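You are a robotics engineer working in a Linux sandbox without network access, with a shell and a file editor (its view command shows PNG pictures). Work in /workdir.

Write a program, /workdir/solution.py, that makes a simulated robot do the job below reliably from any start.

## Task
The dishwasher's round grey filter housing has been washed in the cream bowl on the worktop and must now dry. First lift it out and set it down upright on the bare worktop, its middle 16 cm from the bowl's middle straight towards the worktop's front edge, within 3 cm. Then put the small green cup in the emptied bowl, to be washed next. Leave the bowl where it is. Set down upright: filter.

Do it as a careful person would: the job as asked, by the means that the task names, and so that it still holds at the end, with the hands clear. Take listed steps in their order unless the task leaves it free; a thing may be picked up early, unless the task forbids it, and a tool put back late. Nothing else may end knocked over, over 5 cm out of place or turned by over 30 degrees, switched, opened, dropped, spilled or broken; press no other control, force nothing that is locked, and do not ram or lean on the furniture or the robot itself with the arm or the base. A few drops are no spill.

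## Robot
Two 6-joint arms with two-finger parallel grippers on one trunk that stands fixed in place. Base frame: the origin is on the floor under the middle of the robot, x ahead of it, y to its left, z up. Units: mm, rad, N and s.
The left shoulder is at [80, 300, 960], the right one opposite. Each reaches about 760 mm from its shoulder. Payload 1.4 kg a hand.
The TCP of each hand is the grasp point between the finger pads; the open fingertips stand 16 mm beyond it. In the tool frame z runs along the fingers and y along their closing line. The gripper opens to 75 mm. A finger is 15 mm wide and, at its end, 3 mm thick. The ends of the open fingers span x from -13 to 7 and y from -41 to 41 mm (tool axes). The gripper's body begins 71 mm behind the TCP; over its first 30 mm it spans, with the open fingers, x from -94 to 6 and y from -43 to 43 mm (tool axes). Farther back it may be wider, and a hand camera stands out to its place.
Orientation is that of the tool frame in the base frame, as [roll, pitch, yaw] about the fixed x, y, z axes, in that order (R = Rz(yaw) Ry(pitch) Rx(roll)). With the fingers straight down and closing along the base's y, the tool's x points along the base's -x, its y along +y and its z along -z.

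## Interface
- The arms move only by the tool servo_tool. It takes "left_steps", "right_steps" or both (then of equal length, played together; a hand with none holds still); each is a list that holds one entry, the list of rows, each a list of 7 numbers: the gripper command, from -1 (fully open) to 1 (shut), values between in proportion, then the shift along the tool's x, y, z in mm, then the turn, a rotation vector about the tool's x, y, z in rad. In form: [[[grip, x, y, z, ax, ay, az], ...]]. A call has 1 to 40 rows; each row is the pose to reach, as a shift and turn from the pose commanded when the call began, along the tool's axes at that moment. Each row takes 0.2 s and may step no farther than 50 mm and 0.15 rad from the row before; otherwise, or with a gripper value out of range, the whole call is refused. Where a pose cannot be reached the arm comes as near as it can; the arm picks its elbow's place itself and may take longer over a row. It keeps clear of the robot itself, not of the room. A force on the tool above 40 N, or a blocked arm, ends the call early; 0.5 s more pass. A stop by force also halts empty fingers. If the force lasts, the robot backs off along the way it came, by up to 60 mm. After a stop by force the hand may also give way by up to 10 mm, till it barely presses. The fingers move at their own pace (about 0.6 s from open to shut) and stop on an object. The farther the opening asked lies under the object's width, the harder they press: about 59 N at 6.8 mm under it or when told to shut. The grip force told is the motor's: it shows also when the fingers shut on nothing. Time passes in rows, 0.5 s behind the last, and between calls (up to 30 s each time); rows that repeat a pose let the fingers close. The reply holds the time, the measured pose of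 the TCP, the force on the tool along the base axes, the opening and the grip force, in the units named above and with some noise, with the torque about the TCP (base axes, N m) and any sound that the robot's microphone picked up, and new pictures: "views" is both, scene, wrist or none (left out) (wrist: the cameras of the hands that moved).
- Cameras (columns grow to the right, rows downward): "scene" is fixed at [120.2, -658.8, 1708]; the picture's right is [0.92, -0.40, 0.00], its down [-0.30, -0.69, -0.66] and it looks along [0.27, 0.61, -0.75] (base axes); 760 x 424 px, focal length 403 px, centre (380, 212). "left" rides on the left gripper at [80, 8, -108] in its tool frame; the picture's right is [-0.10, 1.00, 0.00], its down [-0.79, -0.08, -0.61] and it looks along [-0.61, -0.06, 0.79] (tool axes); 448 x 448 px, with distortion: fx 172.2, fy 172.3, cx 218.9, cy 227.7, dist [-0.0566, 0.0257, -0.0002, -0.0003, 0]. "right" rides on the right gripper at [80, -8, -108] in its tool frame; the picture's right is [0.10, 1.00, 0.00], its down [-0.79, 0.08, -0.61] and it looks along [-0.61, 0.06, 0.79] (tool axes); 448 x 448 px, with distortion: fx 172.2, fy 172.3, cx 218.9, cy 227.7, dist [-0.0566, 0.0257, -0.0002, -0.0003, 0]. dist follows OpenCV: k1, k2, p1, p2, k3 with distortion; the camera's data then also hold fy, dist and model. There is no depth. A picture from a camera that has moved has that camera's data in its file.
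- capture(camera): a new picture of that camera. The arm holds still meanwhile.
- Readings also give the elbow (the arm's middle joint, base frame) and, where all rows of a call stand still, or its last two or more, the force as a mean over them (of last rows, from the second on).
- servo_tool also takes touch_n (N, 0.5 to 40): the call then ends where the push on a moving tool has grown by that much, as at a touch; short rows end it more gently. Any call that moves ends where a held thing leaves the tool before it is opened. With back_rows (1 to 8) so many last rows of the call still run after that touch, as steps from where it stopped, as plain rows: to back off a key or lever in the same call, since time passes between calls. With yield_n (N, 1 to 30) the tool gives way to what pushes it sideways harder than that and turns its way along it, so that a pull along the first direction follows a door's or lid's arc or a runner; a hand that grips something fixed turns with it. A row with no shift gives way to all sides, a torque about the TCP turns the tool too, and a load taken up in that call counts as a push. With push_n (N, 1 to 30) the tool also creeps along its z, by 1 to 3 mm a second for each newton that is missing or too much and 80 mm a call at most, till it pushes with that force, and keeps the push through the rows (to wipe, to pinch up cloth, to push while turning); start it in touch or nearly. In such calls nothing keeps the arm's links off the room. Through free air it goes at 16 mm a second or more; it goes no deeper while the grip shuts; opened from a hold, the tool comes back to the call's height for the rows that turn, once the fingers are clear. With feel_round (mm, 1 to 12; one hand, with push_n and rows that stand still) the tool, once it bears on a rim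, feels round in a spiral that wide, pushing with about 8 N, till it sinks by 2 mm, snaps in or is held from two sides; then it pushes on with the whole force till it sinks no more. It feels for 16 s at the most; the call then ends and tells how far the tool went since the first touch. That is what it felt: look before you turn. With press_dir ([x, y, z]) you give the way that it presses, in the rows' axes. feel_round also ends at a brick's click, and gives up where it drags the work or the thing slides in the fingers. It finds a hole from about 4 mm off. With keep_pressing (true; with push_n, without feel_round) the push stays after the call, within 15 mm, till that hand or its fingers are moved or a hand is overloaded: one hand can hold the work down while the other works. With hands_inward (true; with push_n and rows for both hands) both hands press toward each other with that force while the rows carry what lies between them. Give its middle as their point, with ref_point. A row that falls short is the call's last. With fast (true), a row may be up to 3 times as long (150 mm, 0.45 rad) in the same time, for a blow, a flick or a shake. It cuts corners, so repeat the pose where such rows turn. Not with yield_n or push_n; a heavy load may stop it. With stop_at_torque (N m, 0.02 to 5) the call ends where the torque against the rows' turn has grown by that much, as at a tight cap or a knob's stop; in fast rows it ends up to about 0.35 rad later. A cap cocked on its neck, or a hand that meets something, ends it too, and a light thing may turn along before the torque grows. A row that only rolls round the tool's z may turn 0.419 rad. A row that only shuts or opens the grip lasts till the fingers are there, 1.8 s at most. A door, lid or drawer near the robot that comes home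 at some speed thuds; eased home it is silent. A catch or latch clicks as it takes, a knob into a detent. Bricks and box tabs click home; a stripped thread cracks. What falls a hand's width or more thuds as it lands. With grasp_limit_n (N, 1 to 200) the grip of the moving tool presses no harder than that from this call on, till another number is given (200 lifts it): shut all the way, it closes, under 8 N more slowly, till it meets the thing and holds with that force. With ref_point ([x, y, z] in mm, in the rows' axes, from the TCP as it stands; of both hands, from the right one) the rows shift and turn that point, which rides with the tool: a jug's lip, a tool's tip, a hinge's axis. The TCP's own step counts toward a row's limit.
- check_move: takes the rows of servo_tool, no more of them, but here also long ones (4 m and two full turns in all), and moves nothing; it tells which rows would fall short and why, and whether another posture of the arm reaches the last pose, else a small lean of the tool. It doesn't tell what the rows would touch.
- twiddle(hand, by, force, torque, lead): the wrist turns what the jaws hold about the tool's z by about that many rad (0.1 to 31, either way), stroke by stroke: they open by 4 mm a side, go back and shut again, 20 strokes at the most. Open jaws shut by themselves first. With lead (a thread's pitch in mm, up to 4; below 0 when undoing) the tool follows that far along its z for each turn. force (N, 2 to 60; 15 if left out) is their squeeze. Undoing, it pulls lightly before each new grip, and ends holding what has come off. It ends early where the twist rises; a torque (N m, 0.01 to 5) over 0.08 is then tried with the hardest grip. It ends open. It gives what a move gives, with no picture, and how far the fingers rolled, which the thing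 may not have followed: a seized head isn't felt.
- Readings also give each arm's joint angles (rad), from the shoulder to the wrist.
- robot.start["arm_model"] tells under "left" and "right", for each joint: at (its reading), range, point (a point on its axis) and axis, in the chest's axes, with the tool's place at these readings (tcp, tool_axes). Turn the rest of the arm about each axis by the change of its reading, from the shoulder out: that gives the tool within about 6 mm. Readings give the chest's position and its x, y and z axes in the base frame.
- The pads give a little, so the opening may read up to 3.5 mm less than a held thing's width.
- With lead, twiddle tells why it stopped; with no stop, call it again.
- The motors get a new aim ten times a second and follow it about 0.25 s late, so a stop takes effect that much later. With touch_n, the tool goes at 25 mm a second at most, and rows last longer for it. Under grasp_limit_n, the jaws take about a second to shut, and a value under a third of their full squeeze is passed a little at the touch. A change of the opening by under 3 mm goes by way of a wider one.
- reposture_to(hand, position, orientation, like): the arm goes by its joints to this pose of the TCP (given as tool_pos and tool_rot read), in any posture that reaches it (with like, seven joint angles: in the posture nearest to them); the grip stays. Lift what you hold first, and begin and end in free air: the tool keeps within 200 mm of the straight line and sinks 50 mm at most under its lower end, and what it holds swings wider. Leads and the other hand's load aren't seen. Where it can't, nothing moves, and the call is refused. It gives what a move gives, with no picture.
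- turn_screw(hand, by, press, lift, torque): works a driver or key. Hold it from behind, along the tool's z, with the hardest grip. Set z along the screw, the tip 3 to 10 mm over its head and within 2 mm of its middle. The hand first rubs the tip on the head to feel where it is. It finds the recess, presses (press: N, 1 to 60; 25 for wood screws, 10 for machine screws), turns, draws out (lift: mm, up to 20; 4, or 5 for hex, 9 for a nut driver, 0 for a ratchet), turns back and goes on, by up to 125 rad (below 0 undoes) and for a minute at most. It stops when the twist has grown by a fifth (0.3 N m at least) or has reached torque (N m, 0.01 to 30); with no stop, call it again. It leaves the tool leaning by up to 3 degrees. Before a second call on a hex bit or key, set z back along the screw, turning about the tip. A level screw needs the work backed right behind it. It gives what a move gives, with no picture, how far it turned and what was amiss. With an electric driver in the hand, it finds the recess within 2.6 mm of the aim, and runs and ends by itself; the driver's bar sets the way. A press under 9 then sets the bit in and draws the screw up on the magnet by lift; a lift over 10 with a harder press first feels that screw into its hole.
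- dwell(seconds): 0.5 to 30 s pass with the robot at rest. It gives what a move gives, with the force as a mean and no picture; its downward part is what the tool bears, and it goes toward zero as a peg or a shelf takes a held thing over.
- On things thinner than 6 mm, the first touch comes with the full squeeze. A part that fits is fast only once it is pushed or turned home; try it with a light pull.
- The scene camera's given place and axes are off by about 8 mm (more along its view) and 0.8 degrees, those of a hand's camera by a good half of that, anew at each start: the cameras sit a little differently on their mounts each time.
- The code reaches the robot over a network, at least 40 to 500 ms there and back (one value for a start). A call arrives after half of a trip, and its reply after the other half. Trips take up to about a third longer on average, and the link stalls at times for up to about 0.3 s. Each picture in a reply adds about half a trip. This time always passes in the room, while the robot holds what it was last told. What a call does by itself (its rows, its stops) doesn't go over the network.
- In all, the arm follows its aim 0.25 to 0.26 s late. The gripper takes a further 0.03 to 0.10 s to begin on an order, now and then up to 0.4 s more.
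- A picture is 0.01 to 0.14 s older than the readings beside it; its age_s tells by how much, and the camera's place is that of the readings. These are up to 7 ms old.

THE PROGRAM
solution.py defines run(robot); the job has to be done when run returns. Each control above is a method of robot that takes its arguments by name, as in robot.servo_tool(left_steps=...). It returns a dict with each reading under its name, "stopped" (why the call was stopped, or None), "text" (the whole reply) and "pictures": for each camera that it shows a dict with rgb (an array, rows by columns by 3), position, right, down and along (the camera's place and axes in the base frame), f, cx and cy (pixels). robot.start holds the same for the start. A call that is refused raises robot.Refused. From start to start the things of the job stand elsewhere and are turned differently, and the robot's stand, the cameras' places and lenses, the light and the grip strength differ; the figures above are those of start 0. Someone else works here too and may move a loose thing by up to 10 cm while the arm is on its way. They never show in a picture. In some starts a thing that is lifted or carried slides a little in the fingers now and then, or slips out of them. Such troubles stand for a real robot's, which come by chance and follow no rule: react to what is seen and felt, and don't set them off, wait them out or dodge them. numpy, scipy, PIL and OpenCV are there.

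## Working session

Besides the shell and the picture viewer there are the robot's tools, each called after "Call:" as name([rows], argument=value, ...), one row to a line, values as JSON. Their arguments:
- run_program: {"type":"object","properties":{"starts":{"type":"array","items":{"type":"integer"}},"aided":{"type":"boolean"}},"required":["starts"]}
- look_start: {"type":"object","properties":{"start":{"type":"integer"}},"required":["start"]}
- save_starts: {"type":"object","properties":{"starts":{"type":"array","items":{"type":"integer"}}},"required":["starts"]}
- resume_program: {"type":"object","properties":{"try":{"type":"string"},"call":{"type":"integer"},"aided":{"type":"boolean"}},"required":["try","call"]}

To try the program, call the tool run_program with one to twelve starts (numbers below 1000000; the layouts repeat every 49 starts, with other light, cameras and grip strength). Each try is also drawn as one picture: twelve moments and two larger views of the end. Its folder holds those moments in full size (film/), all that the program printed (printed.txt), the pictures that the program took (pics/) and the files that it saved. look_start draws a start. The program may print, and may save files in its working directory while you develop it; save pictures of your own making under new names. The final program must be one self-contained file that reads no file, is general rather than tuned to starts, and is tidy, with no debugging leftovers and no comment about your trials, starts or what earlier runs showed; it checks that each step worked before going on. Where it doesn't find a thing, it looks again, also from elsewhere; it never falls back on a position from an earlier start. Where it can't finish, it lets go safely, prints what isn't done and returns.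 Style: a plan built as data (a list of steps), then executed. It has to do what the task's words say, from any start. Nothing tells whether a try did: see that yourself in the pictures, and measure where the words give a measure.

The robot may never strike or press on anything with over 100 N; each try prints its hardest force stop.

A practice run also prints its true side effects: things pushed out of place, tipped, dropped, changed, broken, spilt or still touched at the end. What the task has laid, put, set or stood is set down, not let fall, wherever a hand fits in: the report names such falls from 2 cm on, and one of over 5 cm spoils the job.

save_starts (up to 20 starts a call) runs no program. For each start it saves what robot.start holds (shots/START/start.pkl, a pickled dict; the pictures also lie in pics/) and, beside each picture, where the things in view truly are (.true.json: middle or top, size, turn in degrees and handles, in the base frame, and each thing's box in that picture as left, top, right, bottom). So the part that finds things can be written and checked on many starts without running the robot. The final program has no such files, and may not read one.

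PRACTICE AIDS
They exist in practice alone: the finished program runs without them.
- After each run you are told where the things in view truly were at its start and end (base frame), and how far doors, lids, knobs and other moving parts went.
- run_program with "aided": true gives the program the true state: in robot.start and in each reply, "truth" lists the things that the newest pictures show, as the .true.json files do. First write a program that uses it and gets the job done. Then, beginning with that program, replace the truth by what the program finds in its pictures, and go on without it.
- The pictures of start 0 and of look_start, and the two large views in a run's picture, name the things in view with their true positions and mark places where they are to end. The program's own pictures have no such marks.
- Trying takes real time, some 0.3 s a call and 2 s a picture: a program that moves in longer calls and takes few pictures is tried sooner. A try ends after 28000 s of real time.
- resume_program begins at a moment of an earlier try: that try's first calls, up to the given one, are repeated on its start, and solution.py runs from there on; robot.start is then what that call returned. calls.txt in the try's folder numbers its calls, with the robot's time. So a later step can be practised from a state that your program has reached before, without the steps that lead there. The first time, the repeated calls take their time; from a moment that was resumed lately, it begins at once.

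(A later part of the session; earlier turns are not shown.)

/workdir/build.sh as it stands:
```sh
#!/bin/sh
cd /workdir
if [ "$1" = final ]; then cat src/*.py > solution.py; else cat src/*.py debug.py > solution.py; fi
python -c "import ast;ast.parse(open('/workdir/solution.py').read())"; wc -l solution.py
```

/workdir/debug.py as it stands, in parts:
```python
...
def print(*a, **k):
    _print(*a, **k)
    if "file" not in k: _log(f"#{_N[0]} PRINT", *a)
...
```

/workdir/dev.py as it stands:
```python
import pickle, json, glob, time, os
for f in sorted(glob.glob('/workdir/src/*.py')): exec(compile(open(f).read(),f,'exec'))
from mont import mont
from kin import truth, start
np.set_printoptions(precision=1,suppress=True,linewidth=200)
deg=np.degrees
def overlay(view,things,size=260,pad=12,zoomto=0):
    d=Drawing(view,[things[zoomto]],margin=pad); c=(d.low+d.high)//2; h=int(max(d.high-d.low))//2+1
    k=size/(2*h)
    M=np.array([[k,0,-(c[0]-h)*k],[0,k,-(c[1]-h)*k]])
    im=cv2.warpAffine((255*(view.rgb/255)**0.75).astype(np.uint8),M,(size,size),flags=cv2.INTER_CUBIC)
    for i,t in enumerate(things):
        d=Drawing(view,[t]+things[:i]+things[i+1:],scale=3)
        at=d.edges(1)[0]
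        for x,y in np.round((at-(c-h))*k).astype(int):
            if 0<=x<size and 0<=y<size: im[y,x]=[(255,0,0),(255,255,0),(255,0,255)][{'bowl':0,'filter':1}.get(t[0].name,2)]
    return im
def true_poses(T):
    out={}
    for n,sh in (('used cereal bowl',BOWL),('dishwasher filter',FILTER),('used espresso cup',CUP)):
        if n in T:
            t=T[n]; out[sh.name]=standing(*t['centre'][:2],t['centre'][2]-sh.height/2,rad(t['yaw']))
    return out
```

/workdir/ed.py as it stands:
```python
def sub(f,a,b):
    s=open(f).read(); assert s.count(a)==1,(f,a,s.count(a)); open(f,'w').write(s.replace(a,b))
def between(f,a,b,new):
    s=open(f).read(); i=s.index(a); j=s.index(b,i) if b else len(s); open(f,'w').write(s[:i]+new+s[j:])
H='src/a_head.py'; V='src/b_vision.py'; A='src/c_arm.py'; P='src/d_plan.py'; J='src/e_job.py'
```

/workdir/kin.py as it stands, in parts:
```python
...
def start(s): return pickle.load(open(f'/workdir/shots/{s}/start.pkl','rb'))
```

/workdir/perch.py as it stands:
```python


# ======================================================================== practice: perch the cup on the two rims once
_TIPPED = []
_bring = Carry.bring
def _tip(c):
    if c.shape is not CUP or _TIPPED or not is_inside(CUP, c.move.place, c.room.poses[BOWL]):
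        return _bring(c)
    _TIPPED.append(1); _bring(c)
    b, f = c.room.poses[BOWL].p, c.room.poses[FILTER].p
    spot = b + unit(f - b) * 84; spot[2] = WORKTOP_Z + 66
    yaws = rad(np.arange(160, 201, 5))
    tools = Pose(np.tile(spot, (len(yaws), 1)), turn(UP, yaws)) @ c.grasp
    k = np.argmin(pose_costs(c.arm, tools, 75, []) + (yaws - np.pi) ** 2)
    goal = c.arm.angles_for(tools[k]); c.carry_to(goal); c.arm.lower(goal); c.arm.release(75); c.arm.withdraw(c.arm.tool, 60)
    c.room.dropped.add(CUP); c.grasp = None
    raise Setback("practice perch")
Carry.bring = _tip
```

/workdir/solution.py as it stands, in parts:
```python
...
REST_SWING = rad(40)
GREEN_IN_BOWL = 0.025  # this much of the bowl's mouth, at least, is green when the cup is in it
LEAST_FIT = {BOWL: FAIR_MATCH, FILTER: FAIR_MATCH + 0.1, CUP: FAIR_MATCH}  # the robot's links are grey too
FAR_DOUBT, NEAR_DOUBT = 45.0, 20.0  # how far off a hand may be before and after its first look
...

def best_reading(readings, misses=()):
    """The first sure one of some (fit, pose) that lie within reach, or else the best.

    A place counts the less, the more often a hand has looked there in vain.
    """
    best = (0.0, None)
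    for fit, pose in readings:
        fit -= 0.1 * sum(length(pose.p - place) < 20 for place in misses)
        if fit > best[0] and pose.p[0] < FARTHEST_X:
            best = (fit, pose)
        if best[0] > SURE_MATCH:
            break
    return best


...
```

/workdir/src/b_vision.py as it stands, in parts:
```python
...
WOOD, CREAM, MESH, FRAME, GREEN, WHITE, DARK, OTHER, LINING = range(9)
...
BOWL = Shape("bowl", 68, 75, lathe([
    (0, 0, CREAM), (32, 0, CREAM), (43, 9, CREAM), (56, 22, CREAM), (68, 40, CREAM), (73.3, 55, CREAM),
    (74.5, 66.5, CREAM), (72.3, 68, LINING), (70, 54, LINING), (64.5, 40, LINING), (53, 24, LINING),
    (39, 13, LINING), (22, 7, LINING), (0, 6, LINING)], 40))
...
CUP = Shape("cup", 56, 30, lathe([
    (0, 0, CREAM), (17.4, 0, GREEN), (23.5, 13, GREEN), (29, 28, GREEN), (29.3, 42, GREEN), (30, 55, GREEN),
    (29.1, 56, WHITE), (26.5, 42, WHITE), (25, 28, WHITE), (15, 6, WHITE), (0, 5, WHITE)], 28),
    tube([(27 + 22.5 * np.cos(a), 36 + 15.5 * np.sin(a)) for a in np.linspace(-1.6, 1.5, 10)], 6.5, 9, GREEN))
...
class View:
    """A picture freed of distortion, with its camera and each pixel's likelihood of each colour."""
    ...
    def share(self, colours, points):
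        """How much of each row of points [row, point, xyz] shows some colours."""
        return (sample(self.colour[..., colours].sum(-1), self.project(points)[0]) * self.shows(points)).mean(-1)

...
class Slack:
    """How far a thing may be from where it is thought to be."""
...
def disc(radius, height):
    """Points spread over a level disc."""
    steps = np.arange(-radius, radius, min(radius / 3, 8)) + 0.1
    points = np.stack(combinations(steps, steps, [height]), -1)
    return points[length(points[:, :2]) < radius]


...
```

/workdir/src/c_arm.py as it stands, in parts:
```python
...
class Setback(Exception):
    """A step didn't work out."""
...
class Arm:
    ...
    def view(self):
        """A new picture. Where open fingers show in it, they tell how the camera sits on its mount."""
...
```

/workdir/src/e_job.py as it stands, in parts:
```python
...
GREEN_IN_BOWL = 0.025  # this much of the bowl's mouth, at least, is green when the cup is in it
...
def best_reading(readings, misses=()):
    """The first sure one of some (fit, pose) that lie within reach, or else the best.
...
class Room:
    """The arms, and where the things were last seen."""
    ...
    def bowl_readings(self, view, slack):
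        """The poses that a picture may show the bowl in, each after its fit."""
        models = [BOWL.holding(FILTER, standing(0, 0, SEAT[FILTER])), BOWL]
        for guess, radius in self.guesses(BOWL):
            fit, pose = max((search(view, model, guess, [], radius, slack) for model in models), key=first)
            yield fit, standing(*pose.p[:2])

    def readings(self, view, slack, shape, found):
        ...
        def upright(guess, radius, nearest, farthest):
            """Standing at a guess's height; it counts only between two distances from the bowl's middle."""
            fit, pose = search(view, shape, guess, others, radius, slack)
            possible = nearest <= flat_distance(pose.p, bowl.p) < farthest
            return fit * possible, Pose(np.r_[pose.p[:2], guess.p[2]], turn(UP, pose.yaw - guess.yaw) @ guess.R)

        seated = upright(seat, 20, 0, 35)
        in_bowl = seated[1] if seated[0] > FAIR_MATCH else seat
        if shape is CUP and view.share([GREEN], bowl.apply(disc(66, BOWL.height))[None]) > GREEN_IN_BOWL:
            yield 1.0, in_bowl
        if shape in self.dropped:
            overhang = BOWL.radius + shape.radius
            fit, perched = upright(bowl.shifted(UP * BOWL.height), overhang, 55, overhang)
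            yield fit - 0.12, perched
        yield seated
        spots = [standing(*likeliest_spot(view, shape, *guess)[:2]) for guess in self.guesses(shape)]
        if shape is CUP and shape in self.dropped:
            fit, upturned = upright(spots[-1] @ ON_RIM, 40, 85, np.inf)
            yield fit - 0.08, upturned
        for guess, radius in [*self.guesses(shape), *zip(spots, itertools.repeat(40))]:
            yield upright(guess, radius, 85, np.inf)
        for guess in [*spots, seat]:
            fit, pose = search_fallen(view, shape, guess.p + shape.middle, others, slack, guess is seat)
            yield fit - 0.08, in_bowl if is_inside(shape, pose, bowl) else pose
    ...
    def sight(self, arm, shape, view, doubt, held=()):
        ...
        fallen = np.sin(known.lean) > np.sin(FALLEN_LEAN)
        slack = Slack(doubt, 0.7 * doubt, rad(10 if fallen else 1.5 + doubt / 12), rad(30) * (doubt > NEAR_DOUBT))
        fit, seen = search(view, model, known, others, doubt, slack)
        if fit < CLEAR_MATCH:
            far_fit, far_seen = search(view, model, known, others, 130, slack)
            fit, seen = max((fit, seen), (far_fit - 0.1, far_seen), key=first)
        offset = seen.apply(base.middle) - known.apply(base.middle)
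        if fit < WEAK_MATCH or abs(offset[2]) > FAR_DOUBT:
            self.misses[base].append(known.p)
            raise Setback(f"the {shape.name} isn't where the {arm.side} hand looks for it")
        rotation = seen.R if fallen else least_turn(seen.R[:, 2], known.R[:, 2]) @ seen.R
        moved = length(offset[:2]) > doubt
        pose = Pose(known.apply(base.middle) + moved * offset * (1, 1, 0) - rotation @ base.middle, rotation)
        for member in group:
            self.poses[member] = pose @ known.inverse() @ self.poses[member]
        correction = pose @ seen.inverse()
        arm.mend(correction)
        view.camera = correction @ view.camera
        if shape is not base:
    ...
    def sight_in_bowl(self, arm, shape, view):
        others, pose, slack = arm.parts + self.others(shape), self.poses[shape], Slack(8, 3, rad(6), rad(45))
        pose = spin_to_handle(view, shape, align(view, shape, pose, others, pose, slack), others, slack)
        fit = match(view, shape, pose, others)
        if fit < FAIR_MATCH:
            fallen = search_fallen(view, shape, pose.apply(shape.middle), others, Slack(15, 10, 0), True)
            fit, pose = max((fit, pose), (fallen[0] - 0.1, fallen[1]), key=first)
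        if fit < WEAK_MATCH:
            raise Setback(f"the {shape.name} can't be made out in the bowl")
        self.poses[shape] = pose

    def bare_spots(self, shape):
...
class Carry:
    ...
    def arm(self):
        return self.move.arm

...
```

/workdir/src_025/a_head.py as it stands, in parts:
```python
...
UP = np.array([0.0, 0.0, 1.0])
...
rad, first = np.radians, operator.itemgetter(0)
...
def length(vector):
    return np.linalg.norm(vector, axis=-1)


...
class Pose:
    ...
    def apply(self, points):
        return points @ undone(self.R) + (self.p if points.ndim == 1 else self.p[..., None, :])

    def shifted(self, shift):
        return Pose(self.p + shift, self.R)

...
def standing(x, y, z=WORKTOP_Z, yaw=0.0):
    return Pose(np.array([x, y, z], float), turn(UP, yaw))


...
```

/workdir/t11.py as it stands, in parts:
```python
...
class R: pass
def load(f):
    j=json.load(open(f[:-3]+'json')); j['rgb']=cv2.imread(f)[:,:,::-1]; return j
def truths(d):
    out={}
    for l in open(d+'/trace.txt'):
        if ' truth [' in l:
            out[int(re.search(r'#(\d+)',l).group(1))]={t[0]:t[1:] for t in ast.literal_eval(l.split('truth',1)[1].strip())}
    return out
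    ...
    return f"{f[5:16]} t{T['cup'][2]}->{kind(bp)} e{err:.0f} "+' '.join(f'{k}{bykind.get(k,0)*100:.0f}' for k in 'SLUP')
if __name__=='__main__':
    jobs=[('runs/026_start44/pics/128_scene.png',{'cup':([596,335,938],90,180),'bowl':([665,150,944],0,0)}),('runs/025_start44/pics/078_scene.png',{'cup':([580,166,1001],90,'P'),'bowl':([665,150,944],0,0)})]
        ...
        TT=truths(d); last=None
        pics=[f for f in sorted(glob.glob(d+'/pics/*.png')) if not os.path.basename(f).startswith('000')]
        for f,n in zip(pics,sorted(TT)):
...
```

```bash
cd /workdir && cat > e16.py <<'EOF'
from ed import *
between(J,'''        if shape is CUP and view.share([GREEN]''','''        yield seated
''','''        in_mouth, around = (view.share([GREEN], bowl.apply(disc(r, BOWL.height))[None]) * r ** 2 for r in (66, 120))
        over_bowl = shape is CUP and bool(in_mouth > GREEN_IN_BOWL * 66 ** 2)
        if over_bowl and in_mouth > around / 2:
            yield 1.0, in_bowl
        if over_bowl or shape in self.dropped:
            overhang = BOWL.radius + shape.radius
            fit, perched = upright(bowl.shifted(UP * BOWL.height), overhang, 55, overhang)
            yield fit + (0.2 if over_bowl else -0.12), perched
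''')
sub(J,'''            self.misses[base].append(known.p)
            raise Setback(f"the {shape.name} isn't where the {arm.side} hand looks for it")
''','''            self.give_up_looking(arm, shape)
''')
sub(J,'''            raise Setback(f"the {shape.name} can't be made out in the bowl")
        self.poses[shape] = pose
''','''            self.give_up_looking(arm, shape)
        self.poses[shape] = pose

    def give_up_looking(self, arm, shape):
        self.misses[shape].append(self.poses[shape].p)
        raise Setback(f"the {shape.name} isn't where the {arm.side} hand looks for it")
''')
EOF
python e16.py; sed -n '/def readings/,/def survey/p' src/e_job.py; cat > t14.py <<'EOF'
from t11 import *
def green(a):
    f,T=a
    r=R(); r.start=start(0); room=Room(r)
    v=View(load(f)); sl=Slack(40,5,rad(1),np.inf)
    room.poses={BOWL:standing(*T['bowl'][0][:2])}
    fit,b=best_reading(room.bowl_readings(v,sl))
    m,a=(float(v.share([GREEN], b.apply(disc(r, BOWL.height))[None])[0]) * r ** 2 for r in (66, 120))
    d=length(np.subtract(T['cup'][0],T['bowl'][0])[:2])
    return ('in' if d<45 else 'perch' if T['cup'][0][2]>990 else 'out', round(m/66**2,3), round(m/(a+1e-9),2), T['cup'][2], f[5:16])
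if __name__=='__main__':
    jobs=[]
    for d in sorted(glob.glob('runs/01[4-9]*')+glob.glob('runs/0[23]*')):
        if not os.path.exists(d+'/trace.txt') or d[5:8] in ('026','027','028'): continue
        TT=truths(d); last=None
        pics=[f for f in sorted(glob.glob(d+'/pics/*.png')) if not os.path.basename(f).startswith('000')]
        if len(pics)!=len(TT): continue
        for f,n in zip(pics,sorted(TT)):
            T=TT[n]
            if 'scene' not in f or len(T)<3 or length(np.subtract(T['cup'][0],T['bowl'][0]))>170: continue
            key=str(np.round(np.array(T['cup'][0])/8))
            if key!=last: jobs.append((f,T))
            last=key
    with Pool(2) as P: out=P.map(green,jobs)
    I=[o for o in out if o[0]=='in']; print(len(I),sorted(I,key=lambda o:o[1])[:3],sorted(I,key=lambda o:o[2])[:4]); print([o for o in out if o[0]!='in'])
EOF
time python t14.py
```

```text
    def readings(self, view, slack, shape, found):
        """The same for a thing in the bowl, on its rim, or standing or lying on the worktop.

        How a thing lies in the bowl is left for a hand's camera to tell.
        """
        bowl, others = found[BOWL], list(found.items())
        seat = bowl.shifted(UP * SEAT[shape])

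        def upright(guess, radius, nearest, farthest):
            """Standing at a guess's height; it counts only between two distances from the bowl's middle."""
            fit, pose = search(view, shape, guess, others, radius, slack)
            possible = nearest <= flat_distance(pose.p, bowl.p) < farthest
            return fit * possible, Pose(np.r_[pose.p[:2], guess.p[2]], turn(UP, pose.yaw - guess.yaw) @ guess.R)

        seated = upright(seat, 20, 0, 35)
        in_bowl = seated[1] if seated[0] > FAIR_MATCH else seat
        in_mouth, around = (view.share([GREEN], bowl.apply(disc(r, BOWL.height))[None]) * r ** 2 for r in (66, 120))
        over_bowl = shape is CUP and bool(in_mouth > GREEN_IN_BOWL * 66 ** 2)
        if over_bowl and in_mouth > around / 2:
            yield 1.0, in_bowl
        if over_bowl or shape in self.dropped:
            overhang = BOWL.radius + shape.radius
            fit, perched = upright(bowl.shifted(UP * BOWL.height), overhang, 55, overhang)
            yield fit + (0.2 if over_bowl else -0.12), perched
        yield seated
        spots = [standing(*likeliest_spot(view, shape, *guess)[:2]) for guess in self.guesses(shape)]
        if shape is CUP and shape in self.dropped:
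            fit, upturned = upright(spots[-1] @ ON_RIM, 40, 85, np.inf)
            yield fit - 0.08, upturned
        for guess, radius in [*self.guesses(shape), *zip(spots, itertools.repeat(40))]:
            yield upright(guess, radius, 85, np.inf)
        for guess in [*spots, seat]:
            fit, pose = search_fallen(view, shape, guess.p + shape.middle, others, slack, guess is seat)
            yield fit - 0.08, in_bowl if is_inside(shape, pose, bowl) else pose

    def survey(self):
75 [('in', 0.074, 0.93, 67, '018_start3/'), ('in', 0.111, 0.85, 0, '014_start8/'), ('in', 0.113, 0.95, 0, '029_start47')] [('in', 0.111, 0.85, 0, '014_start8/'), ('in', 0.157, 0.87, 0, '017_start17'), ('in', 0.156, 0.88, 0, '017_start15'), ('in', 0.147, 0.9, 0, '020_start28')]
[('out', 0.001, 0.0, 67, '014_start3/'), ('out', 0.001, 0.54, 0, '017_start21'), ('out', 0.001, 0.48, 67, '018_start9/'), ('perch', 0.03, 0.19, 11, '030_start3/'), ('perch', 0.029, 0.16, 11, '030_start44'), ('perch', 0.023, 0.13, 8, '030_start44'), ('perch', 0.05, 0.2, 13, '030_start9/')]
real	0m16.554s
user	0m28.203s
sys	0m1.284s
```

```bash
cd /workdir && cat > e17.py <<'EOF'
from ed import *
between(J,'''        in_mouth, around = (''','''            yield 1.0, in_bowl
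''','''        over_bowl = shape is CUP and green_area(view, bowl, 66) > LEAST_GREEN
        if over_bowl and green_area(view, bowl, 66) > green_area(view, bowl, 120) / 2:
''')
sub(J,'''GREEN_IN_BOWL = 0.025  # this much of the bowl's mouth, at least, is green when the cup is in it
''','''LEAST_GREEN = 200.0  # square mm of the bowl's mouth that are green when the cup is in it or on its rim
''')
sub(J,'''def best_reading(''','''def green_area(view, bowl, radius):
    """How much looks green within a radius of the bowl's middle, at the height of its rim."""
    return view.share([GREEN], bowl.apply(disc(radius, BOWL.height))[None])[0] * np.pi * radius ** 2


def best_reading(''')
EOF
python e17.py; ./build.sh; cat perch.py >> solution.py
```

```text
1466 solution.py
```

Call:
run_program(starts=[44,9,3,13], aided=true)

```text
start 44: the program ran to its end; ended at 196 s after 119 calls; force stops 0; side effects: none; picture: runs/031_start44/film.png
truly, at the start (base frame, mm): dishwasher filter middle [665.0, 150.0, 968.0], turned -90.0 degrees; used espresso cup middle [602.0, -74.0, 938.0], turned -168.0 degrees; used cereal bowl middle [665.0, 150.0, 944.0], turned -90.0 degrees; dishwasher start button middle [349.0, -270.0, 828.0], slid to -0.0 (shut 0.0, open 3.0); dishwasher power button middle [349.0, 60.0, 828.0], slid to -0.0 (shut 0.0, open 3.0); dishwasher program button middle [349.0, -150.0, 828.0], slid to -0.0 (shut 0.0, open 3.0)
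truly, at the end (base frame, mm): dishwasher filter middle [510.0, 148.0, 954.0], turned -98.0 degrees; kitchen unit worktop top [689.0, 283.0, 910.0], turned -90.0 degrees; used espresso cup middle [661.0, 150.0, 946.0], turned 175.0 degrees; used cereal bowl middle [665.0, 150.0, 944.0], turned -90.0 degrees; dishwasher start button middle [349.0, -270.0, 828.0], slid to -0.0 (shut 0.0, open 3.0); used mug middle [500.0, 752.0, 957.0], turned -90.0 degrees
truly, parts that move: dishwasher start button slides from 0 (shut) to 3 (open) mm: -0 at the start, -0 to -0 on the way, -0 at the end; dishwasher power button slides from 0 (shut) to 3 (open) mm: -0 at the start, -0 to -0 on the way, -0 at the end; dishwasher program button slides from 0 (shut) to 3 (open) mm: -0 at the start, -0 to -0 on the way, -0 at the end
Setback: practice perch
Done.

start 9: the program ran to its end; ended at 184 s after 116 calls; force stops 0; side effects: none; picture: runs/031_start9/film.png
truly, at the start (base frame, mm): dishwasher filter middle [699.0, 250.0, 968.0], turned -90.0 degrees; kitchen unit worktop top [689.0, 383.0, 910.0], turned -90.0 degrees; used espresso cup middle [491.0, -46.0, 938.0], turned 170.0 degrees; used cereal bowl middle [699.0, 250.0, 944.0], turned -90.0 degrees; dishwasher power button middle [349.0, 160.0, 828.0], slid to -0.0 (shut 0.0, open 3.0); dishwasher start button middle [349.0, -170.0, 828.0], slid to -0.0 (shut 0.0, open 3.0); dishwasher program button middle [349.0, -50.0, 828.0], slid to -0.0 (shut 0.0, open 3.0)
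truly, at the end (base frame, mm): dishwasher filter middle [541.0, 246.0, 954.0], turned -88.0 degrees; used espresso cup middle [686.0, 252.0, 946.0], turned 174.0 degrees; used cereal bowl middle [696.0, 250.0, 944.0], turned -86.0 degrees
truly, parts that move: dishwasher power button slides from 0 (shut) to 3 (open) mm: -0 at the start, -0 to -0 on the way, -0 at the end; dishwasher start button slides from 0 (shut) to 3 (open) mm: -0 at the start, -0 to -0 on the way, -0 at the end; dishwasher program button slides from 0 (shut) to 3 (open) mm: -0 at the start, -0 to -0 on the way, -0 at the end
Setback: practice perch
Done.

start 3: the program ran to its end; ended at 190 s after 105 calls; force stops 0; side effects: none; picture: runs/031_start3/film.png
truly, at the start (base frame, mm): dishwasher filter middle [620.0, 159.0, 968.0], turned -90.0 degrees; kitchen unit worktop top [689.0, 233.0, 910.0], turned -90.0 degrees; used espresso cup middle [400.0, -200.0, 938.0], turned 156.0 degrees; used cereal bowl middle [620.0, 159.0, 944.0], turned -90.0 degrees; dishwasher start button middle [349.0, -320.0, 828.0], slid to -0.0 (shut 0.0, open 3.0); dishwasher program button middle [349.0, -200.0, 828.0], slid to -0.0 (shut 0.0, open 3.0); dishwasher power button middle [349.0, 10.0, 828.0], slid to -0.0 (shut 0.0, open 3.0)
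truly, at the end (base frame, mm): dishwasher filter middle [461.0, 163.0, 954.0], turned -89.0 degrees; kitchen unit worktop top [689.0, 233.0, 910.0], turned -90.0 degrees; used espresso cup middle [619.0, 160.0, 946.0], turned 163.0 degrees; used cereal bowl middle [620.0, 159.0, 944.0], turned -90.0 degrees; dishwasher start button middle [349.0, -320.0, 828.0], slid to -0.0 (shut 0.0, open 3.0); dishwasher program button middle [349.0, -200.0, 828.0], slid to -0.0 (shut 0.0, open 3.0)
truly, parts that move: dishwasher start button slides from 0 (shut) to 3 (open) mm: -0 at the start, -0 to -0 on the way, -0 at the end; dishwasher program button slides from 0 (shut) to 3 (open) mm: -0 at the start, -0 to -0 on the way, -0 at the end; dishwasher power button slides from 0 (shut) to 3 (open) mm: -0 at the start, -0 to -0 on the way, -0 at the end
Setback: practice perch
Done.

start 13: the program ran to its end; ended at 218 s after 113 calls; force stops 0; side effects: none; picture: runs/031_start13/film.png
truly, at the start (base frame, mm): dishwasher filter middle [632.0, 200.0, 968.0], turned -90.0 degrees; kitchen unit worktop top [739.0, 333.0, 910.0], turned -90.0 degrees; used espresso cup middle [446.0, -168.0, 938.0], turned -147.0 degrees; used cereal bowl middle [632.0, 200.0, 944.0], turned -90.0 degrees; dishwasher power button middle [399.0, 110.0, 828.0], slid to -0.0 (shut 0.0, open 3.0); dishwasher program button middle [399.0, -100.0, 828.0], slid to -0.0 (shut 0.0, open 3.0); used teaspoon middle [715.0, -160.0, 917.0], turned -82.0 degrees; kitchen unit cupboard door middle [429.0, -502.0, 510.0], turned to 0.0 degrees (shut 0.0, open 94.0)
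truly, at the end (base frame, mm): dishwasher filter middle [473.0, 193.0, 954.0], turned -101.0 degrees; kitchen unit worktop top [739.0, 333.0, 910.0], turned -90.0 degrees; used espresso cup middle [637.0, 194.0, 946.0], turned -90.0 degrees; used cereal bowl middle [632.0, 200.0, 944.0], turned -90.0 degrees; dishwasher start button middle [399.0, -220.0, 828.0], slid to -0.0 (shut 0.0, open 3.0)
truly, parts that move: dishwasher power button slides from 0 (shut) to 3 (open) mm: -0 at the start, -0 to -0 on the way, -0 at the end; dishwasher program button slides from 0 (shut) to 3 (open) mm: -0 at the start, -0 to -0 on the way, -0 at the end; kitchen unit cupboard door turns from 0 (shut) to 94 (open) degrees: 0 at the start, 0 to 0 on the way, 0 at the end; dishwasher start button slides from 0 (shut) to 3 (open) mm: -0 at the start, -0 to -0 on the way, -0 at the end
Setback: a pose is out of the left arm's reach
Done.
```

```bash
cd /workdir; grep -E "STEP|PRINT|search bowl r45" runs/031_start13/trace.txt | cut -c1-90 | sed -n '12,22p'; ./build.sh final; awk 'length>120' solution.py | wc -l; python -m pyflakes solution.py 2>&1 | head; grep -nE "open\(|pickle|truth|practice|_log" solution.py; grep -n "#" solution.py | grep -v "# ----" | cut -c1-150; ls runs | sed 's/.*start//' | sort -nu | tr '\n' ' '
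```

```text
#51 STEP grip cpu 7
#52 STEP bring cpu 7
  #54 search bowl r45 fit 0.67 d[ 4.3 15.9 -6.3] [634.2 228.9 903.7] lean[2.3 1.1] yaw0
#54 PRINT Setback: a pose is out of the left arm's reach
#54 STEP note_failure cpu 7
#54 STEP put_back cpu 7
#66 STEP free_hand cpu 7
#76 STEP choose cpu 9
#76 STEP look_from_above cpu 9
#80 STEP close_in cpu 9
#89 STEP grip cpu 10
1376 solution.py
0
python3.13: No module named pyflakes
196:SEAT = {FILTER: 14.0, CUP: 7.0}  # how high each stands in the bowl
200:ON_FOOT, ON_RIM = standing(0, 0, 0), Pose(UP * CUP.height, turn(X_AXIS, np.pi))  # how the cup may stand
202:# A finger's cross-sections in the tool frame: z, thickness, least x. Its greatest x is 7 throughout.
223:# Each colour's shades as (share, mean, spread) of warmth, tint and log brightness, less those of the wood.
295:# How far a pixel of each colour (columns) speaks for a surface of each colour (rows; WOOD is the background).
575:FRICTION = np.array([3, 11, 3, 3, 4, 4]) / 1000  # how far each joint trails its aim
772:# The palm with the wrist, and the camera on its stalk, as boxes in the tool frame.
974:LEAST_GREEN = 200.0  # square mm of the bowl's mouth that are green when the cup is in it or on its rim
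975:LEAST_FIT = {BOWL: FAIR_MATCH, FILTER: FAIR_MATCH + 0.1, CUP: FAIR_MATCH}  # the robot's links are grey too
976:FAR_DOUBT, NEAR_DOUBT = 45.0, 20.0  # how far off a hand may be before and after its first look
0 1 2 3 4 5 6 7 8 9 10 11 12 13 14 15 16 17 18 19 20 21 22 23 24 25 26 27 28 29 30 31 32 33 34 35 36 37 38 39 40 41 42 43 44 45 46 47 48 100 101 102 
```

Call:
run_program(starts=[200,201,202,203,204,206,210,211,212,213,215,216])

```text
start 200: the program ran to its end; ended at 126 s after 76 calls; force stops 0; side effects: none; picture: runs/032_start200/film.png
truly, at the start (base frame, mm): dishwasher filter middle [670.0, 137.0, 968.0], turned -90.0 degrees; kitchen unit worktop top [739.0, 233.0, 910.0], turned -90.0 degrees; used espresso cup middle [489.0, -232.0, 938.0], turned -28.0 degrees; used cereal bowl middle [670.0, 137.0, 944.0], turned -90.0 degrees; dishwasher start button middle [399.0, -320.0, 828.0], slid to -0.0 (shut 0.0, open 3.0); dishwasher power button middle [399.0, 10.0, 828.0], slid to -0.0 (shut 0.0, open 3.0); used teaspoon middle [715.0, -260.0, 917.0], turned -82.0 degrees; cutlery drawer middle [651.0, 504.0, 751.0], slid to 0.0 (shut 0.0, open 420.0)
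truly, at the end (base frame, mm): dishwasher filter middle [515.0, 135.0, 954.0], turned -90.0 degrees; kitchen unit worktop top [739.0, 233.0, 910.0], turned -90.0 degrees; used espresso cup middle [685.0, 134.0, 946.0], turned -13.0 degrees; used cereal bowl middle [670.0, 137.0, 944.0], turned -90.0 degrees; dishwasher start button middle [399.0, -320.0, 828.0], slid to -0.0 (shut 0.0, open 3.0)
truly, parts that move: dishwasher start button slides from 0 (shut) to 3 (open) mm: -0 at the start, -0 to -0 on the way, -0 at the end; dishwasher power button slides from 0 (shut) to 3 (open) mm: -0 at the start, -0 to -0 on the way, -0 at the end; cutlery drawer slides from 0 (shut) to 420 (open) mm: 0 at the start, 0 to 0 on the way, 0 at the end
Done.

start 201: the program ran to its end; ended at 169 s after 99 calls; force stops 0; side effects: none; picture: runs/032_start201/film.png
truly, at the start (base frame, mm): dishwasher filter middle [611.0, 50.0, 968.0], turned -90.0 degrees; kitchen unit worktop top [739.0, 183.0, 910.0], turned -90.0 degrees; used espresso cup middle [462.0, -121.0, 938.0], turned -156.0 degrees; used cereal bowl middle [611.0, 50.0, 944.0], turned -90.0 degrees; dishwasher program button middle [399.0, -250.0, 828.0], slid to -0.0 (shut 0.0, open 3.0); dishwasher power button middle [399.0, -40.0, 828.0], slid to -0.0 (shut 0.0, open 3.0); cutlery drawer middle [651.0, 454.0, 751.0], slid to 0.0 (shut 0.0, open 420.0); used teaspoon middle [715.0, -310.0, 917.0], turned -82.0 degrees; dishwasher door middle [428.0, -150.0, 498.0], turned to 0.0 degrees (shut 0.0, open 90.0); used mug middle [550.0, 652.0, 957.0], turned -90.0 degrees
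truly, at the end (base frame, mm): dishwasher filter middle [455.0, 49.0, 954.0], turned -98.0 degrees; kitchen unit worktop top [739.0, 183.0, 910.0], turned -90.0 degrees; used espresso cup middle [610.0, 56.0, 942.0], turned 132.0 degrees; used cereal bowl middle [611.0, 50.0, 944.0], turned -90.0 degrees; dishwasher start button middle [399.0, -370.0, 828.0], slid to -0.0 (shut 0.0, open 3.0); dishwasher program button middle [399.0, -250.0, 828.0], slid to -0.0 (shut 0.0, open 3.0); used mug middle [550.0, 652.0, 957.0], turned -90.0 degrees
truly, parts that move: dishwasher program button slides from 0 (shut) to 3 (open) mm: -0 at the start, -0 to -0 on the way, -0 at the end; dishwasher power button slides from 0 (shut) to 3 (open) mm: -0 at the start, -0 to -0 on the way, -0 at the end; cutlery drawer slides from 0 (shut) to 420 (open) mm: 0 at the start, 0 to 0 on the way, 0 at the end; dishwasher door turns from 0 (shut) to 90 (open) degrees: 0 at the start, 0 to 0 on the way, 0 at the end; dishwasher start button slides from 0 (shut) to 3 (open) mm: -0 at the start, -0 to -0 on the way, -0 at the end
Setback: the left arm stopped short: stopped in row 14 (left hand): the held thing left the tool; the commanded pose is now the measured one
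Done.

start 202: the program ran to its end; ended at 144 s after 76 calls; force stops 0; side effects: none; picture: runs/032_start202/film.png
truly, at the start (base frame, mm): dishwasher filter middle [670.0, 142.0, 968.0], turned -90.0 degrees; kitchen unit worktop top [739.0, 333.0, 910.0], turned -90.0 degrees; used espresso cup middle [604.0, -41.0, 938.0], turned -177.0 degrees; used cereal bowl middle [670.0, 142.0, 944.0], turned -90.0 degrees; dishwasher power button middle [399.0, 110.0, 828.0], slid to -0.0 (shut 0.0, open 3.0); dishwasher program button middle [399.0, -100.0, 828.0], slid to -0.0 (shut 0.0, open 3.0); used teaspoon middle [715.0, -160.0, 917.0], turned -82.0 degrees; kitchen unit cupboard door middle [429.0, -502.0, 510.0], turned to 0.0 degrees (shut 0.0, open 94.0)
truly, at the end (base frame, mm): dishwasher filter middle [517.0, 138.0, 954.0], turned -98.0 degrees; kitchen unit worktop top [739.0, 333.0, 910.0], turned -90.0 degrees; used espresso cup middle [663.0, 142.0, 946.0], turned 174.0 degrees; used cereal bowl middle [670.0, 142.0, 944.0], turned -90.0 degrees; dishwasher start button middle [399.0, -220.0, 828.0], slid to -0.0 (shut 0.0, open 3.0)
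truly, parts that move: dishwasher power button slides from 0 (shut) to 3 (open) mm: -0 at the start, -0 to -0 on the way, -0 at the end; dishwasher program button slides from 0 (shut) to 3 (open) mm: -0 at the start, -0 to -0 on the way, -0 at the end; kitchen unit cupboard door turns from 0 (shut) to 94 (open) degrees: 0 at the start, 0 to 0 on the way, 0 at the end; dishwasher start button slides from 0 (shut) to 3 (open) mm: -0 at the start, -0 to -0 on the way, -0 at the end
Done.

start 203: the program ran to its end; ended at 136 s after 80 calls; force stops 0; side effects: none; picture: runs/032_start203/film.png
truly, at the start (base frame, mm): dishwasher filter middle [670.0, 127.0, 968.0], turned -90.0 degrees; kitchen unit worktop top [739.0, 333.0, 910.0], turned -90.0 degrees; used espresso cup middle [418.0, -191.0, 938.0], turned -108.0 degrees; used cereal bowl middle [670.0, 127.0, 944.0], turned -90.0 degrees; dishwasher power button middle [399.0, 110.0, 828.0], slid to -0.0 (shut 0.0, open 3.0); dishwasher program button middle [399.0, -100.0, 828.0], slid to -0.0 (shut 0.0, open 3.0); used teaspoon middle [715.0, -160.0, 917.0], turned -82.0 degrees; kitchen unit cupboard door middle [429.0, -502.0, 510.0], turned to 0.0 degrees (shut 0.0, open 94.0)
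truly, at the end (base frame, mm): dishwasher filter middle [512.0, 123.0, 954.0], turned -91.0 degrees; kitchen unit worktop top [739.0, 333.0, 910.0], turned -90.0 degrees; used espresso cup middle [674.0, 118.0, 946.0], turned -85.0 degrees; used cereal bowl middle [670.0, 127.0, 944.0], turned -90.0 degrees
truly, parts that move: dishwasher power button slides from 0 (shut) to 3 (open) mm: -0 at the start, -0 to -0 on the way, -0 at the end; dishwasher program button slides from 0 (shut) to 3 (open) mm: -0 at the start, -0 to -0 on the way, -0 at the end; kitchen unit cupboard door turns from 0 (shut) to 94 (open) degrees: 0 at the start, 0 to 0 on the way, 0 at the end
Done.

start 204: the program ran to its end; ended at 180 s after 118 calls; force stops 0; side effects: none; picture: runs/032_start204/film.png
truly, at the start (base frame, mm): dishwasher filter middle [620.0, 114.0, 968.0], turned -90.0 degrees; kitchen unit worktop top [689.0, 183.0, 910.0], turned -90.0 degrees; used espresso cup middle [621.0, -128.0, 938.0], turned 117.0 degrees; used cereal bowl middle [620.0, 114.0, 944.0], turned -90.0 degrees; dishwasher start button middle [349.0, -370.0, 828.0], slid to -0.0 (shut 0.0, open 3.0); dishwasher program button middle [349.0, -250.0, 828.0], slid to -0.0 (shut 0.0, open 3.0); dishwasher power button middle [349.0, -40.0, 828.0], slid to -0.0 (shut 0.0, open 3.0); used mug middle [500.0, 652.0, 957.0], turned -90.0 degrees; cutlery drawer middle [601.0, 454.0, 751.0], slid to 0.0 (shut 0.0, open 420.0)
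truly, at the end (base frame, mm): dishwasher filter middle [464.0, 112.0, 954.0], turned -99.0 degrees; kitchen unit worktop top [689.0, 183.0, 910.0], turned -90.0 degrees; used espresso cup middle [617.0, 112.0, 946.0], turned 169.0 degrees; used cereal bowl middle [620.0, 114.0, 944.0], turned -90.0 degrees; dishwasher start button middle [349.0, -370.0, 828.0], slid to -0.0 (shut 0.0, open 3.0); dishwasher program button middle [349.0, -250.0, 828.0], slid to -0.0 (shut 0.0, open 3.0)
truly, parts that move: dishwasher start button slides from 0 (shut) to 3 (open) mm: -0 at the start, -0 to -0 on the way, -0 at the end; dishwasher program button slides from 0 (shut) to 3 (open) mm: -0 at the start, -0 to -0 on the way, -0 at the end; dishwasher power button slides from 0 (shut) to 3 (open) mm: -0 at the start, -0 to -0 on the way, -0 at the end; cutlery drawer slides from 0 (shut) to 420 (open) mm: 0 at the start, 0 to 0 on the way, 0 at the end
Done.

start 206: the program ran to its end; ended at 128 s after 77 calls; force stops 0; side effects: none; picture: runs/032_start206/film.png
truly, at the start (base frame, mm): dishwasher filter middle [635.0, 100.0, 968.0], turned -90.0 degrees; kitchen unit worktop top [739.0, 233.0, 910.0], turned -90.0 degrees; used espresso cup middle [546.0, -96.0, 938.0], turned -35.0 degrees; used cereal bowl middle [635.0, 100.0, 944.0], turned -90.0 degrees; dishwasher start button middle [399.0, -320.0, 828.0], slid to -0.0 (shut 0.0, open 3.0); dishwasher power button middle [399.0, 10.0, 828.0], slid to -0.0 (shut 0.0, open 3.0); used teaspoon middle [715.0, -260.0, 917.0], turned -82.0 degrees; cutlery drawer middle [651.0, 504.0, 751.0], slid to 0.0 (shut 0.0, open 420.0)
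truly, at the end (base frame, mm): dishwasher filter middle [481.0, 100.0, 954.0], turned -106.0 degrees; kitchen unit worktop top [739.0, 233.0, 910.0], turned -90.0 degrees; used espresso cup middle [647.0, 93.0, 946.0], turned -32.0 degrees; used cereal bowl middle [635.0, 100.0, 944.0], turned -90.0 degrees; dishwasher start button middle [399.0, -320.0, 828.0], slid to -0.0 (shut 0.0, open 3.0)
truly, parts that move: dishwasher start button slides from 0 (shut) to 3 (open) mm: -0 at the start, -0 to -0 on the way, -0 at the end; dishwasher power button slides from 0 (shut) to 3 (open) mm: -0 at the start, -0 to -0 on the way, -0 at the end; cutlery drawer slides from 0 (shut) to 420 (open) mm: 0 at the start, 0 to 0 on the way, 0 at the end
Done.

start 210: the program ran to its end; ended at 238 s after 141 calls; force stops 0; side effects: none; picture: runs/032_start210/film.png
truly, at the start (base frame, mm): dishwasher filter middle [683.0, 150.0, 968.0], turned -90.0 degrees; kitchen unit worktop top [689.0, 283.0, 910.0], turned -90.0 degrees; used espresso cup middle [478.0, -234.0, 938.0], turned 47.0 degrees; used cereal bowl middle [683.0, 150.0, 944.0], turned -90.0 degrees; dishwasher start button middle [349.0, -270.0, 828.0], slid to -0.0 (shut 0.0, open 3.0); dishwasher power button middle [349.0, 60.0, 828.0], slid to -0.0 (shut 0.0, open 3.0); dishwasher program button middle [349.0, -150.0, 828.0], slid to -0.0 (shut 0.0, open 3.0)
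truly, at the end (base frame, mm): dishwasher filter middle [520.0, 150.0, 954.0], turned -80.0 degrees; kitchen unit worktop top [689.0, 283.0, 910.0], turned -90.0 degrees; used espresso cup middle [699.0, 155.0, 946.0], turned 29.0 degrees; used cereal bowl middle [683.0, 150.0, 944.0], turned -90.0 degrees; dishwasher start button middle [349.0, -270.0, 828.0], slid to -0.0 (shut 0.0, open 3.0); used mug middle [500.0, 752.0, 957.0], turned -90.0 degrees
truly, parts that move: dishwasher start button slides from 0 (shut) to 3 (open) mm: -0 at the start, -0 to -0 on the way, -0 at the end; dishwasher power button slides from 0 (shut) to 3 (open) mm: -0 at the start, -0 to -0 on the way, -0 at the end; dishwasher program button slides from 0 (shut) to 3 (open) mm: -0 at the start, -0 to -0 on the way, -0 at the end
Setback: the right arm stopped short: stopped in row 12 (right hand): the held thing left the tool; the commanded pose is now the measured one
Done.

start 211: the program ran to its end; ended at 121 s after 78 calls; force stops 0; side effects: none; picture: runs/032_start211/film.png
truly, at the start (base frame, mm): dishwasher filter middle [686.0, 250.0, 968.0], turned -90.0 degrees; kitchen unit worktop top [689.0, 383.0, 910.0], turned -90.0 degrees; used espresso cup middle [492.0, -174.0, 938.0], turned -110.0 degrees; used cereal bowl middle [686.0, 250.0, 944.0], turned -90.0 degrees; dishwasher start button middle [349.0, -170.0, 828.0], slid to -0.0 (shut 0.0, open 3.0); dishwasher program button middle [349.0, -50.0, 828.0], slid to -0.0 (shut 0.0, open 3.0); detergent tablet middle [657.0, -482.0, 921.0], turned -90.0 degrees
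truly, at the end (base frame, mm): dishwasher filter middle [530.0, 251.0, 954.0], turned -89.0 degrees; kitchen unit worktop top [689.0, 383.0, 910.0], turned -90.0 degrees; used espresso cup middle [687.0, 245.0, 946.0], turned -86.0 degrees; used cereal bowl middle [686.0, 250.0, 944.0], turned -90.0 degrees; detergent tablet middle [657.0, -482.0, 921.0], turned -90.0 degrees
truly, parts that move: dishwasher start button slides from 0 (shut) to 3 (open) mm: -0 at the start, -0 to -0 on the way, -0 at the end; dishwasher program button slides from 0 (shut) to 3 (open) mm: -0 at the start, -0 to -0 on the way, -0 at the end
Done.

start 212: the program ran to its end; ended at 257 s after 146 calls; force stops 0; side effects: none; picture: runs/032_start212/film.png
truly, at the start (base frame, mm): dishwasher filter middle [620.0, 90.0, 968.0], turned -90.0 degrees; kitchen unit worktop top [689.0, 283.0, 910.0], turned -90.0 degrees; used espresso cup middle [512.0, -320.0, 938.0], turned -168.0 degrees; used cereal bowl middle [620.0, 90.0, 944.0], turned -90.0 degrees; dishwasher start button middle [349.0, -270.0, 828.0], slid to -0.0 (shut 0.0, open 3.0); dishwasher power button middle [349.0, 60.0, 828.0], slid to -0.0 (shut 0.0, open 3.0); dishwasher program button middle [349.0, -150.0, 828.0], slid to -0.0 (shut 0.0, open 3.0)
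truly, at the end (base frame, mm): dishwasher filter middle [462.0, 87.0, 954.0], turned -108.0 degrees; kitchen unit worktop top [689.0, 283.0, 910.0], turned -90.0 degrees; used espresso cup middle [611.0, 86.0, 946.0], turned 166.0 degrees; used cereal bowl middle [620.0, 90.0, 944.0], turned -90.0 degrees; dishwasher start button middle [349.0, -270.0, 828.0], slid to -0.0 (shut 0.0, open 3.0); used mug middle [500.0, 752.0, 957.0], turned -90.0 degrees
truly, parts that move: dishwasher start button slides from 0 (shut) to 3 (open) mm: -0 at the start, -0 to -0 on the way, -0 at the end; dishwasher power button slides from 0 (shut) to 3 (open) mm: -0 at the start, -0 to -0 on the way, -0 at the end; dishwasher program button slides from 0 (shut) to 3 (open) mm: -0 at the start, -0 to -0 on the way, -0 at the end
Setback: the right arm stopped short: stopped in row 12 (right hand): the held thing left the tool; the commanded pose is now the measured one
Done.

start 213: the program ran to its end; ended at 121 s after 81 calls; force stops 0; side effects: none; picture: runs/032_start213/film.png
truly, at the start (base frame, mm): dishwasher filter middle [632.0, 150.0, 968.0], turned -90.0 degrees; kitchen unit worktop top [739.0, 283.0, 910.0], turned -90.0 degrees; used espresso cup middle [478.0, -65.0, 938.0], turned -152.0 degrees; used cereal bowl middle [632.0, 150.0, 944.0], turned -90.0 degrees; dishwasher start button middle [399.0, -270.0, 828.0], slid to -0.0 (shut 0.0, open 3.0); dishwasher program button middle [399.0, -150.0, 828.0], slid to -0.0 (shut 0.0, open 3.0); dishwasher power button middle [399.0, 60.0, 828.0], slid to -0.0 (shut 0.0, open 3.0); used teaspoon middle [715.0, -210.0, 917.0], turned -82.0 degrees; cutlery drawer middle [651.0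, 554.0, 751.0], slid to 0.0 (shut 0.0, open 420.0)
truly, at the end (base frame, mm): dishwasher filter middle [476.0, 151.0, 954.0], turned -98.0 degrees; kitchen unit worktop top [739.0, 283.0, 910.0], turned -90.0 degrees; used espresso cup middle [628.0, 146.0, 946.0], turned -163.0 degrees; used cereal bowl middle [632.0, 150.0, 944.0], turned -90.0 degrees; dishwasher start button middle [399.0, -270.0, 828.0], slid to -0.0 (shut 0.0, open 3.0)
truly, parts that move: dishwasher start button slides from 0 (shut) to 3 (open) mm: -0 at the start, -0 to -0 on the way, -0 at the end; dishwasher program button slides from 0 (shut) to 3 (open) mm: -0 at the start, -0 to -0 on the way, -0 at the end; dishwasher power button slides from 0 (shut) to 3 (open) mm: -0 at the start, -0 to -0 on the way, -0 at the end; cutlery drawer slides from 0 (shut) to 420 (open) mm: 0 at the start, 0 to 0 on the way, 0 at the end
Done.

start 215: the program ran to its end; ended at 137 s after 77 calls; force stops 0; side effects: none; picture: runs/032_start215/film.png
truly, at the start (base frame, mm): dishwasher filter middle [620.0, 38.0, 968.0], turned -90.0 degrees; used espresso cup middle [439.0, -165.0, 938.0], turned 9.0 degrees; used cereal bowl middle [620.0, 38.0, 944.0], turned -90.0 degrees; dishwasher start button middle [349.0, -470.0, 828.0], slid to -0.0 (shut 0.0, open 3.0); dishwasher program button middle [349.0, -350.0, 828.0], slid to -0.0 (shut 0.0, open 3.0); used mug middle [500.0, 552.0, 957.0], turned -90.0 degrees; dishwasher power button middle [349.0, -140.0, 828.0], slid to -0.0 (shut 0.0, open 3.0); cutlery drawer middle [601.0, 354.0, 751.0], slid to 0.0 (shut 0.0, open 420.0); used teaspoon middle [665.0, -410.0, 917.0], turned -82.0 degrees
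truly, at the end (base frame, mm): dishwasher filter middle [462.0, 32.0, 954.0], turned -97.0 degrees; kitchen unit worktop top [689.0, 83.0, 910.0], turned -90.0 degrees; used espresso cup middle [634.0, 33.0, 946.0], turned 12.0 degrees; used cereal bowl middle [620.0, 38.0, 944.0], turned -90.0 degrees; dishwasher start button middle [349.0, -470.0, 828.0], slid to -0.0 (shut 0.0, open 3.0); dishwasher program button middle [349.0, -350.0, 828.0], slid to -0.0 (shut 0.0, open 3.0)
truly, parts that move: dishwasher start button slides from 0 (shut) to 3 (open) mm: -0 at the start, -0 to -0 on the way, -0 at the end; dishwasher program button slides from 0 (shut) to 3 (open) mm: -0 at the start, -0 to -0 on the way, -0 at the end; dishwasher power button slides from 0 (shut) to 3 (open) mm: -0 at the start, -0 to -0 on the way, -0 at the end; cutlery drawer slides from 0 (shut) to 420 (open) mm: 0 at the start, 0 to 0 on the way, 0 at the end
Done.

start 216: the program ran to its end; ended at 148 s after 80 calls; force stops 0; side effects: none; picture: runs/032_start216/film.png
truly, at the start (base frame, mm): dishwasher filter middle [670.0, 163.0, 968.0], turned -90.0 degrees; kitchen unit worktop top [739.0, 233.0, 910.0], turned -90.0 degrees; used espresso cup middle [530.0, -95.0, 938.0], turned 166.0 degrees; used cereal bowl middle [670.0, 163.0, 944.0], turned -90.0 degrees; dishwasher start button middle [399.0, -320.0, 828.0], slid to -0.0 (shut 0.0, open 3.0); dishwasher program button middle [399.0, -200.0, 828.0], slid to -0.0 (shut 0.0, open 3.0); dishwasher power button middle [399.0, 10.0, 828.0], slid to -0.0 (shut 0.0, open 3.0); used teaspoon middle [715.0, -260.0, 917.0], turned -82.0 degrees; cutlery drawer middle [651.0, 504.0, 751.0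], slid to 0.0 (shut 0.0, open 420.0)
truly, at the end (base frame, mm): dishwasher filter middle [516.0, 157.0, 954.0], turned -82.0 degrees; kitchen unit worktop top [739.0, 233.0, 910.0], turned -90.0 degrees; used espresso cup middle [665.0, 161.0, 946.0], turned 175.0 degrees; used cereal bowl middle [670.0, 163.0, 944.0], turned -90.0 degrees; dishwasher start button middle [399.0, -320.0, 828.0], slid to -0.0 (shut 0.0, open 3.0); dishwasher program button middle [399.0, -200.0, 828.0], slid to -0.0 (shut 0.0, open 3.0); used mug middle [550.0, 702.0, 957.0], turned -90.0 degrees
truly, parts that move: dishwasher start button slides from 0 (shut) to 3 (open) mm: -0 at the start, -0 to -0 on the way, -0 at the end; dishwasher program button slides from 0 (shut) to 3 (open) mm: -0 at the start, -0 to -0 on the way, -0 at the end; dishwasher power button slides from 0 (shut) to 3 (open) mm: -0 at the start, -0 to -0 on the way, -0 at the end; cutlery drawer slides from 0 (shut) to 420 (open) mm: 0 at the start, 0 to 0 on the way, 0 at the end
Done.
```

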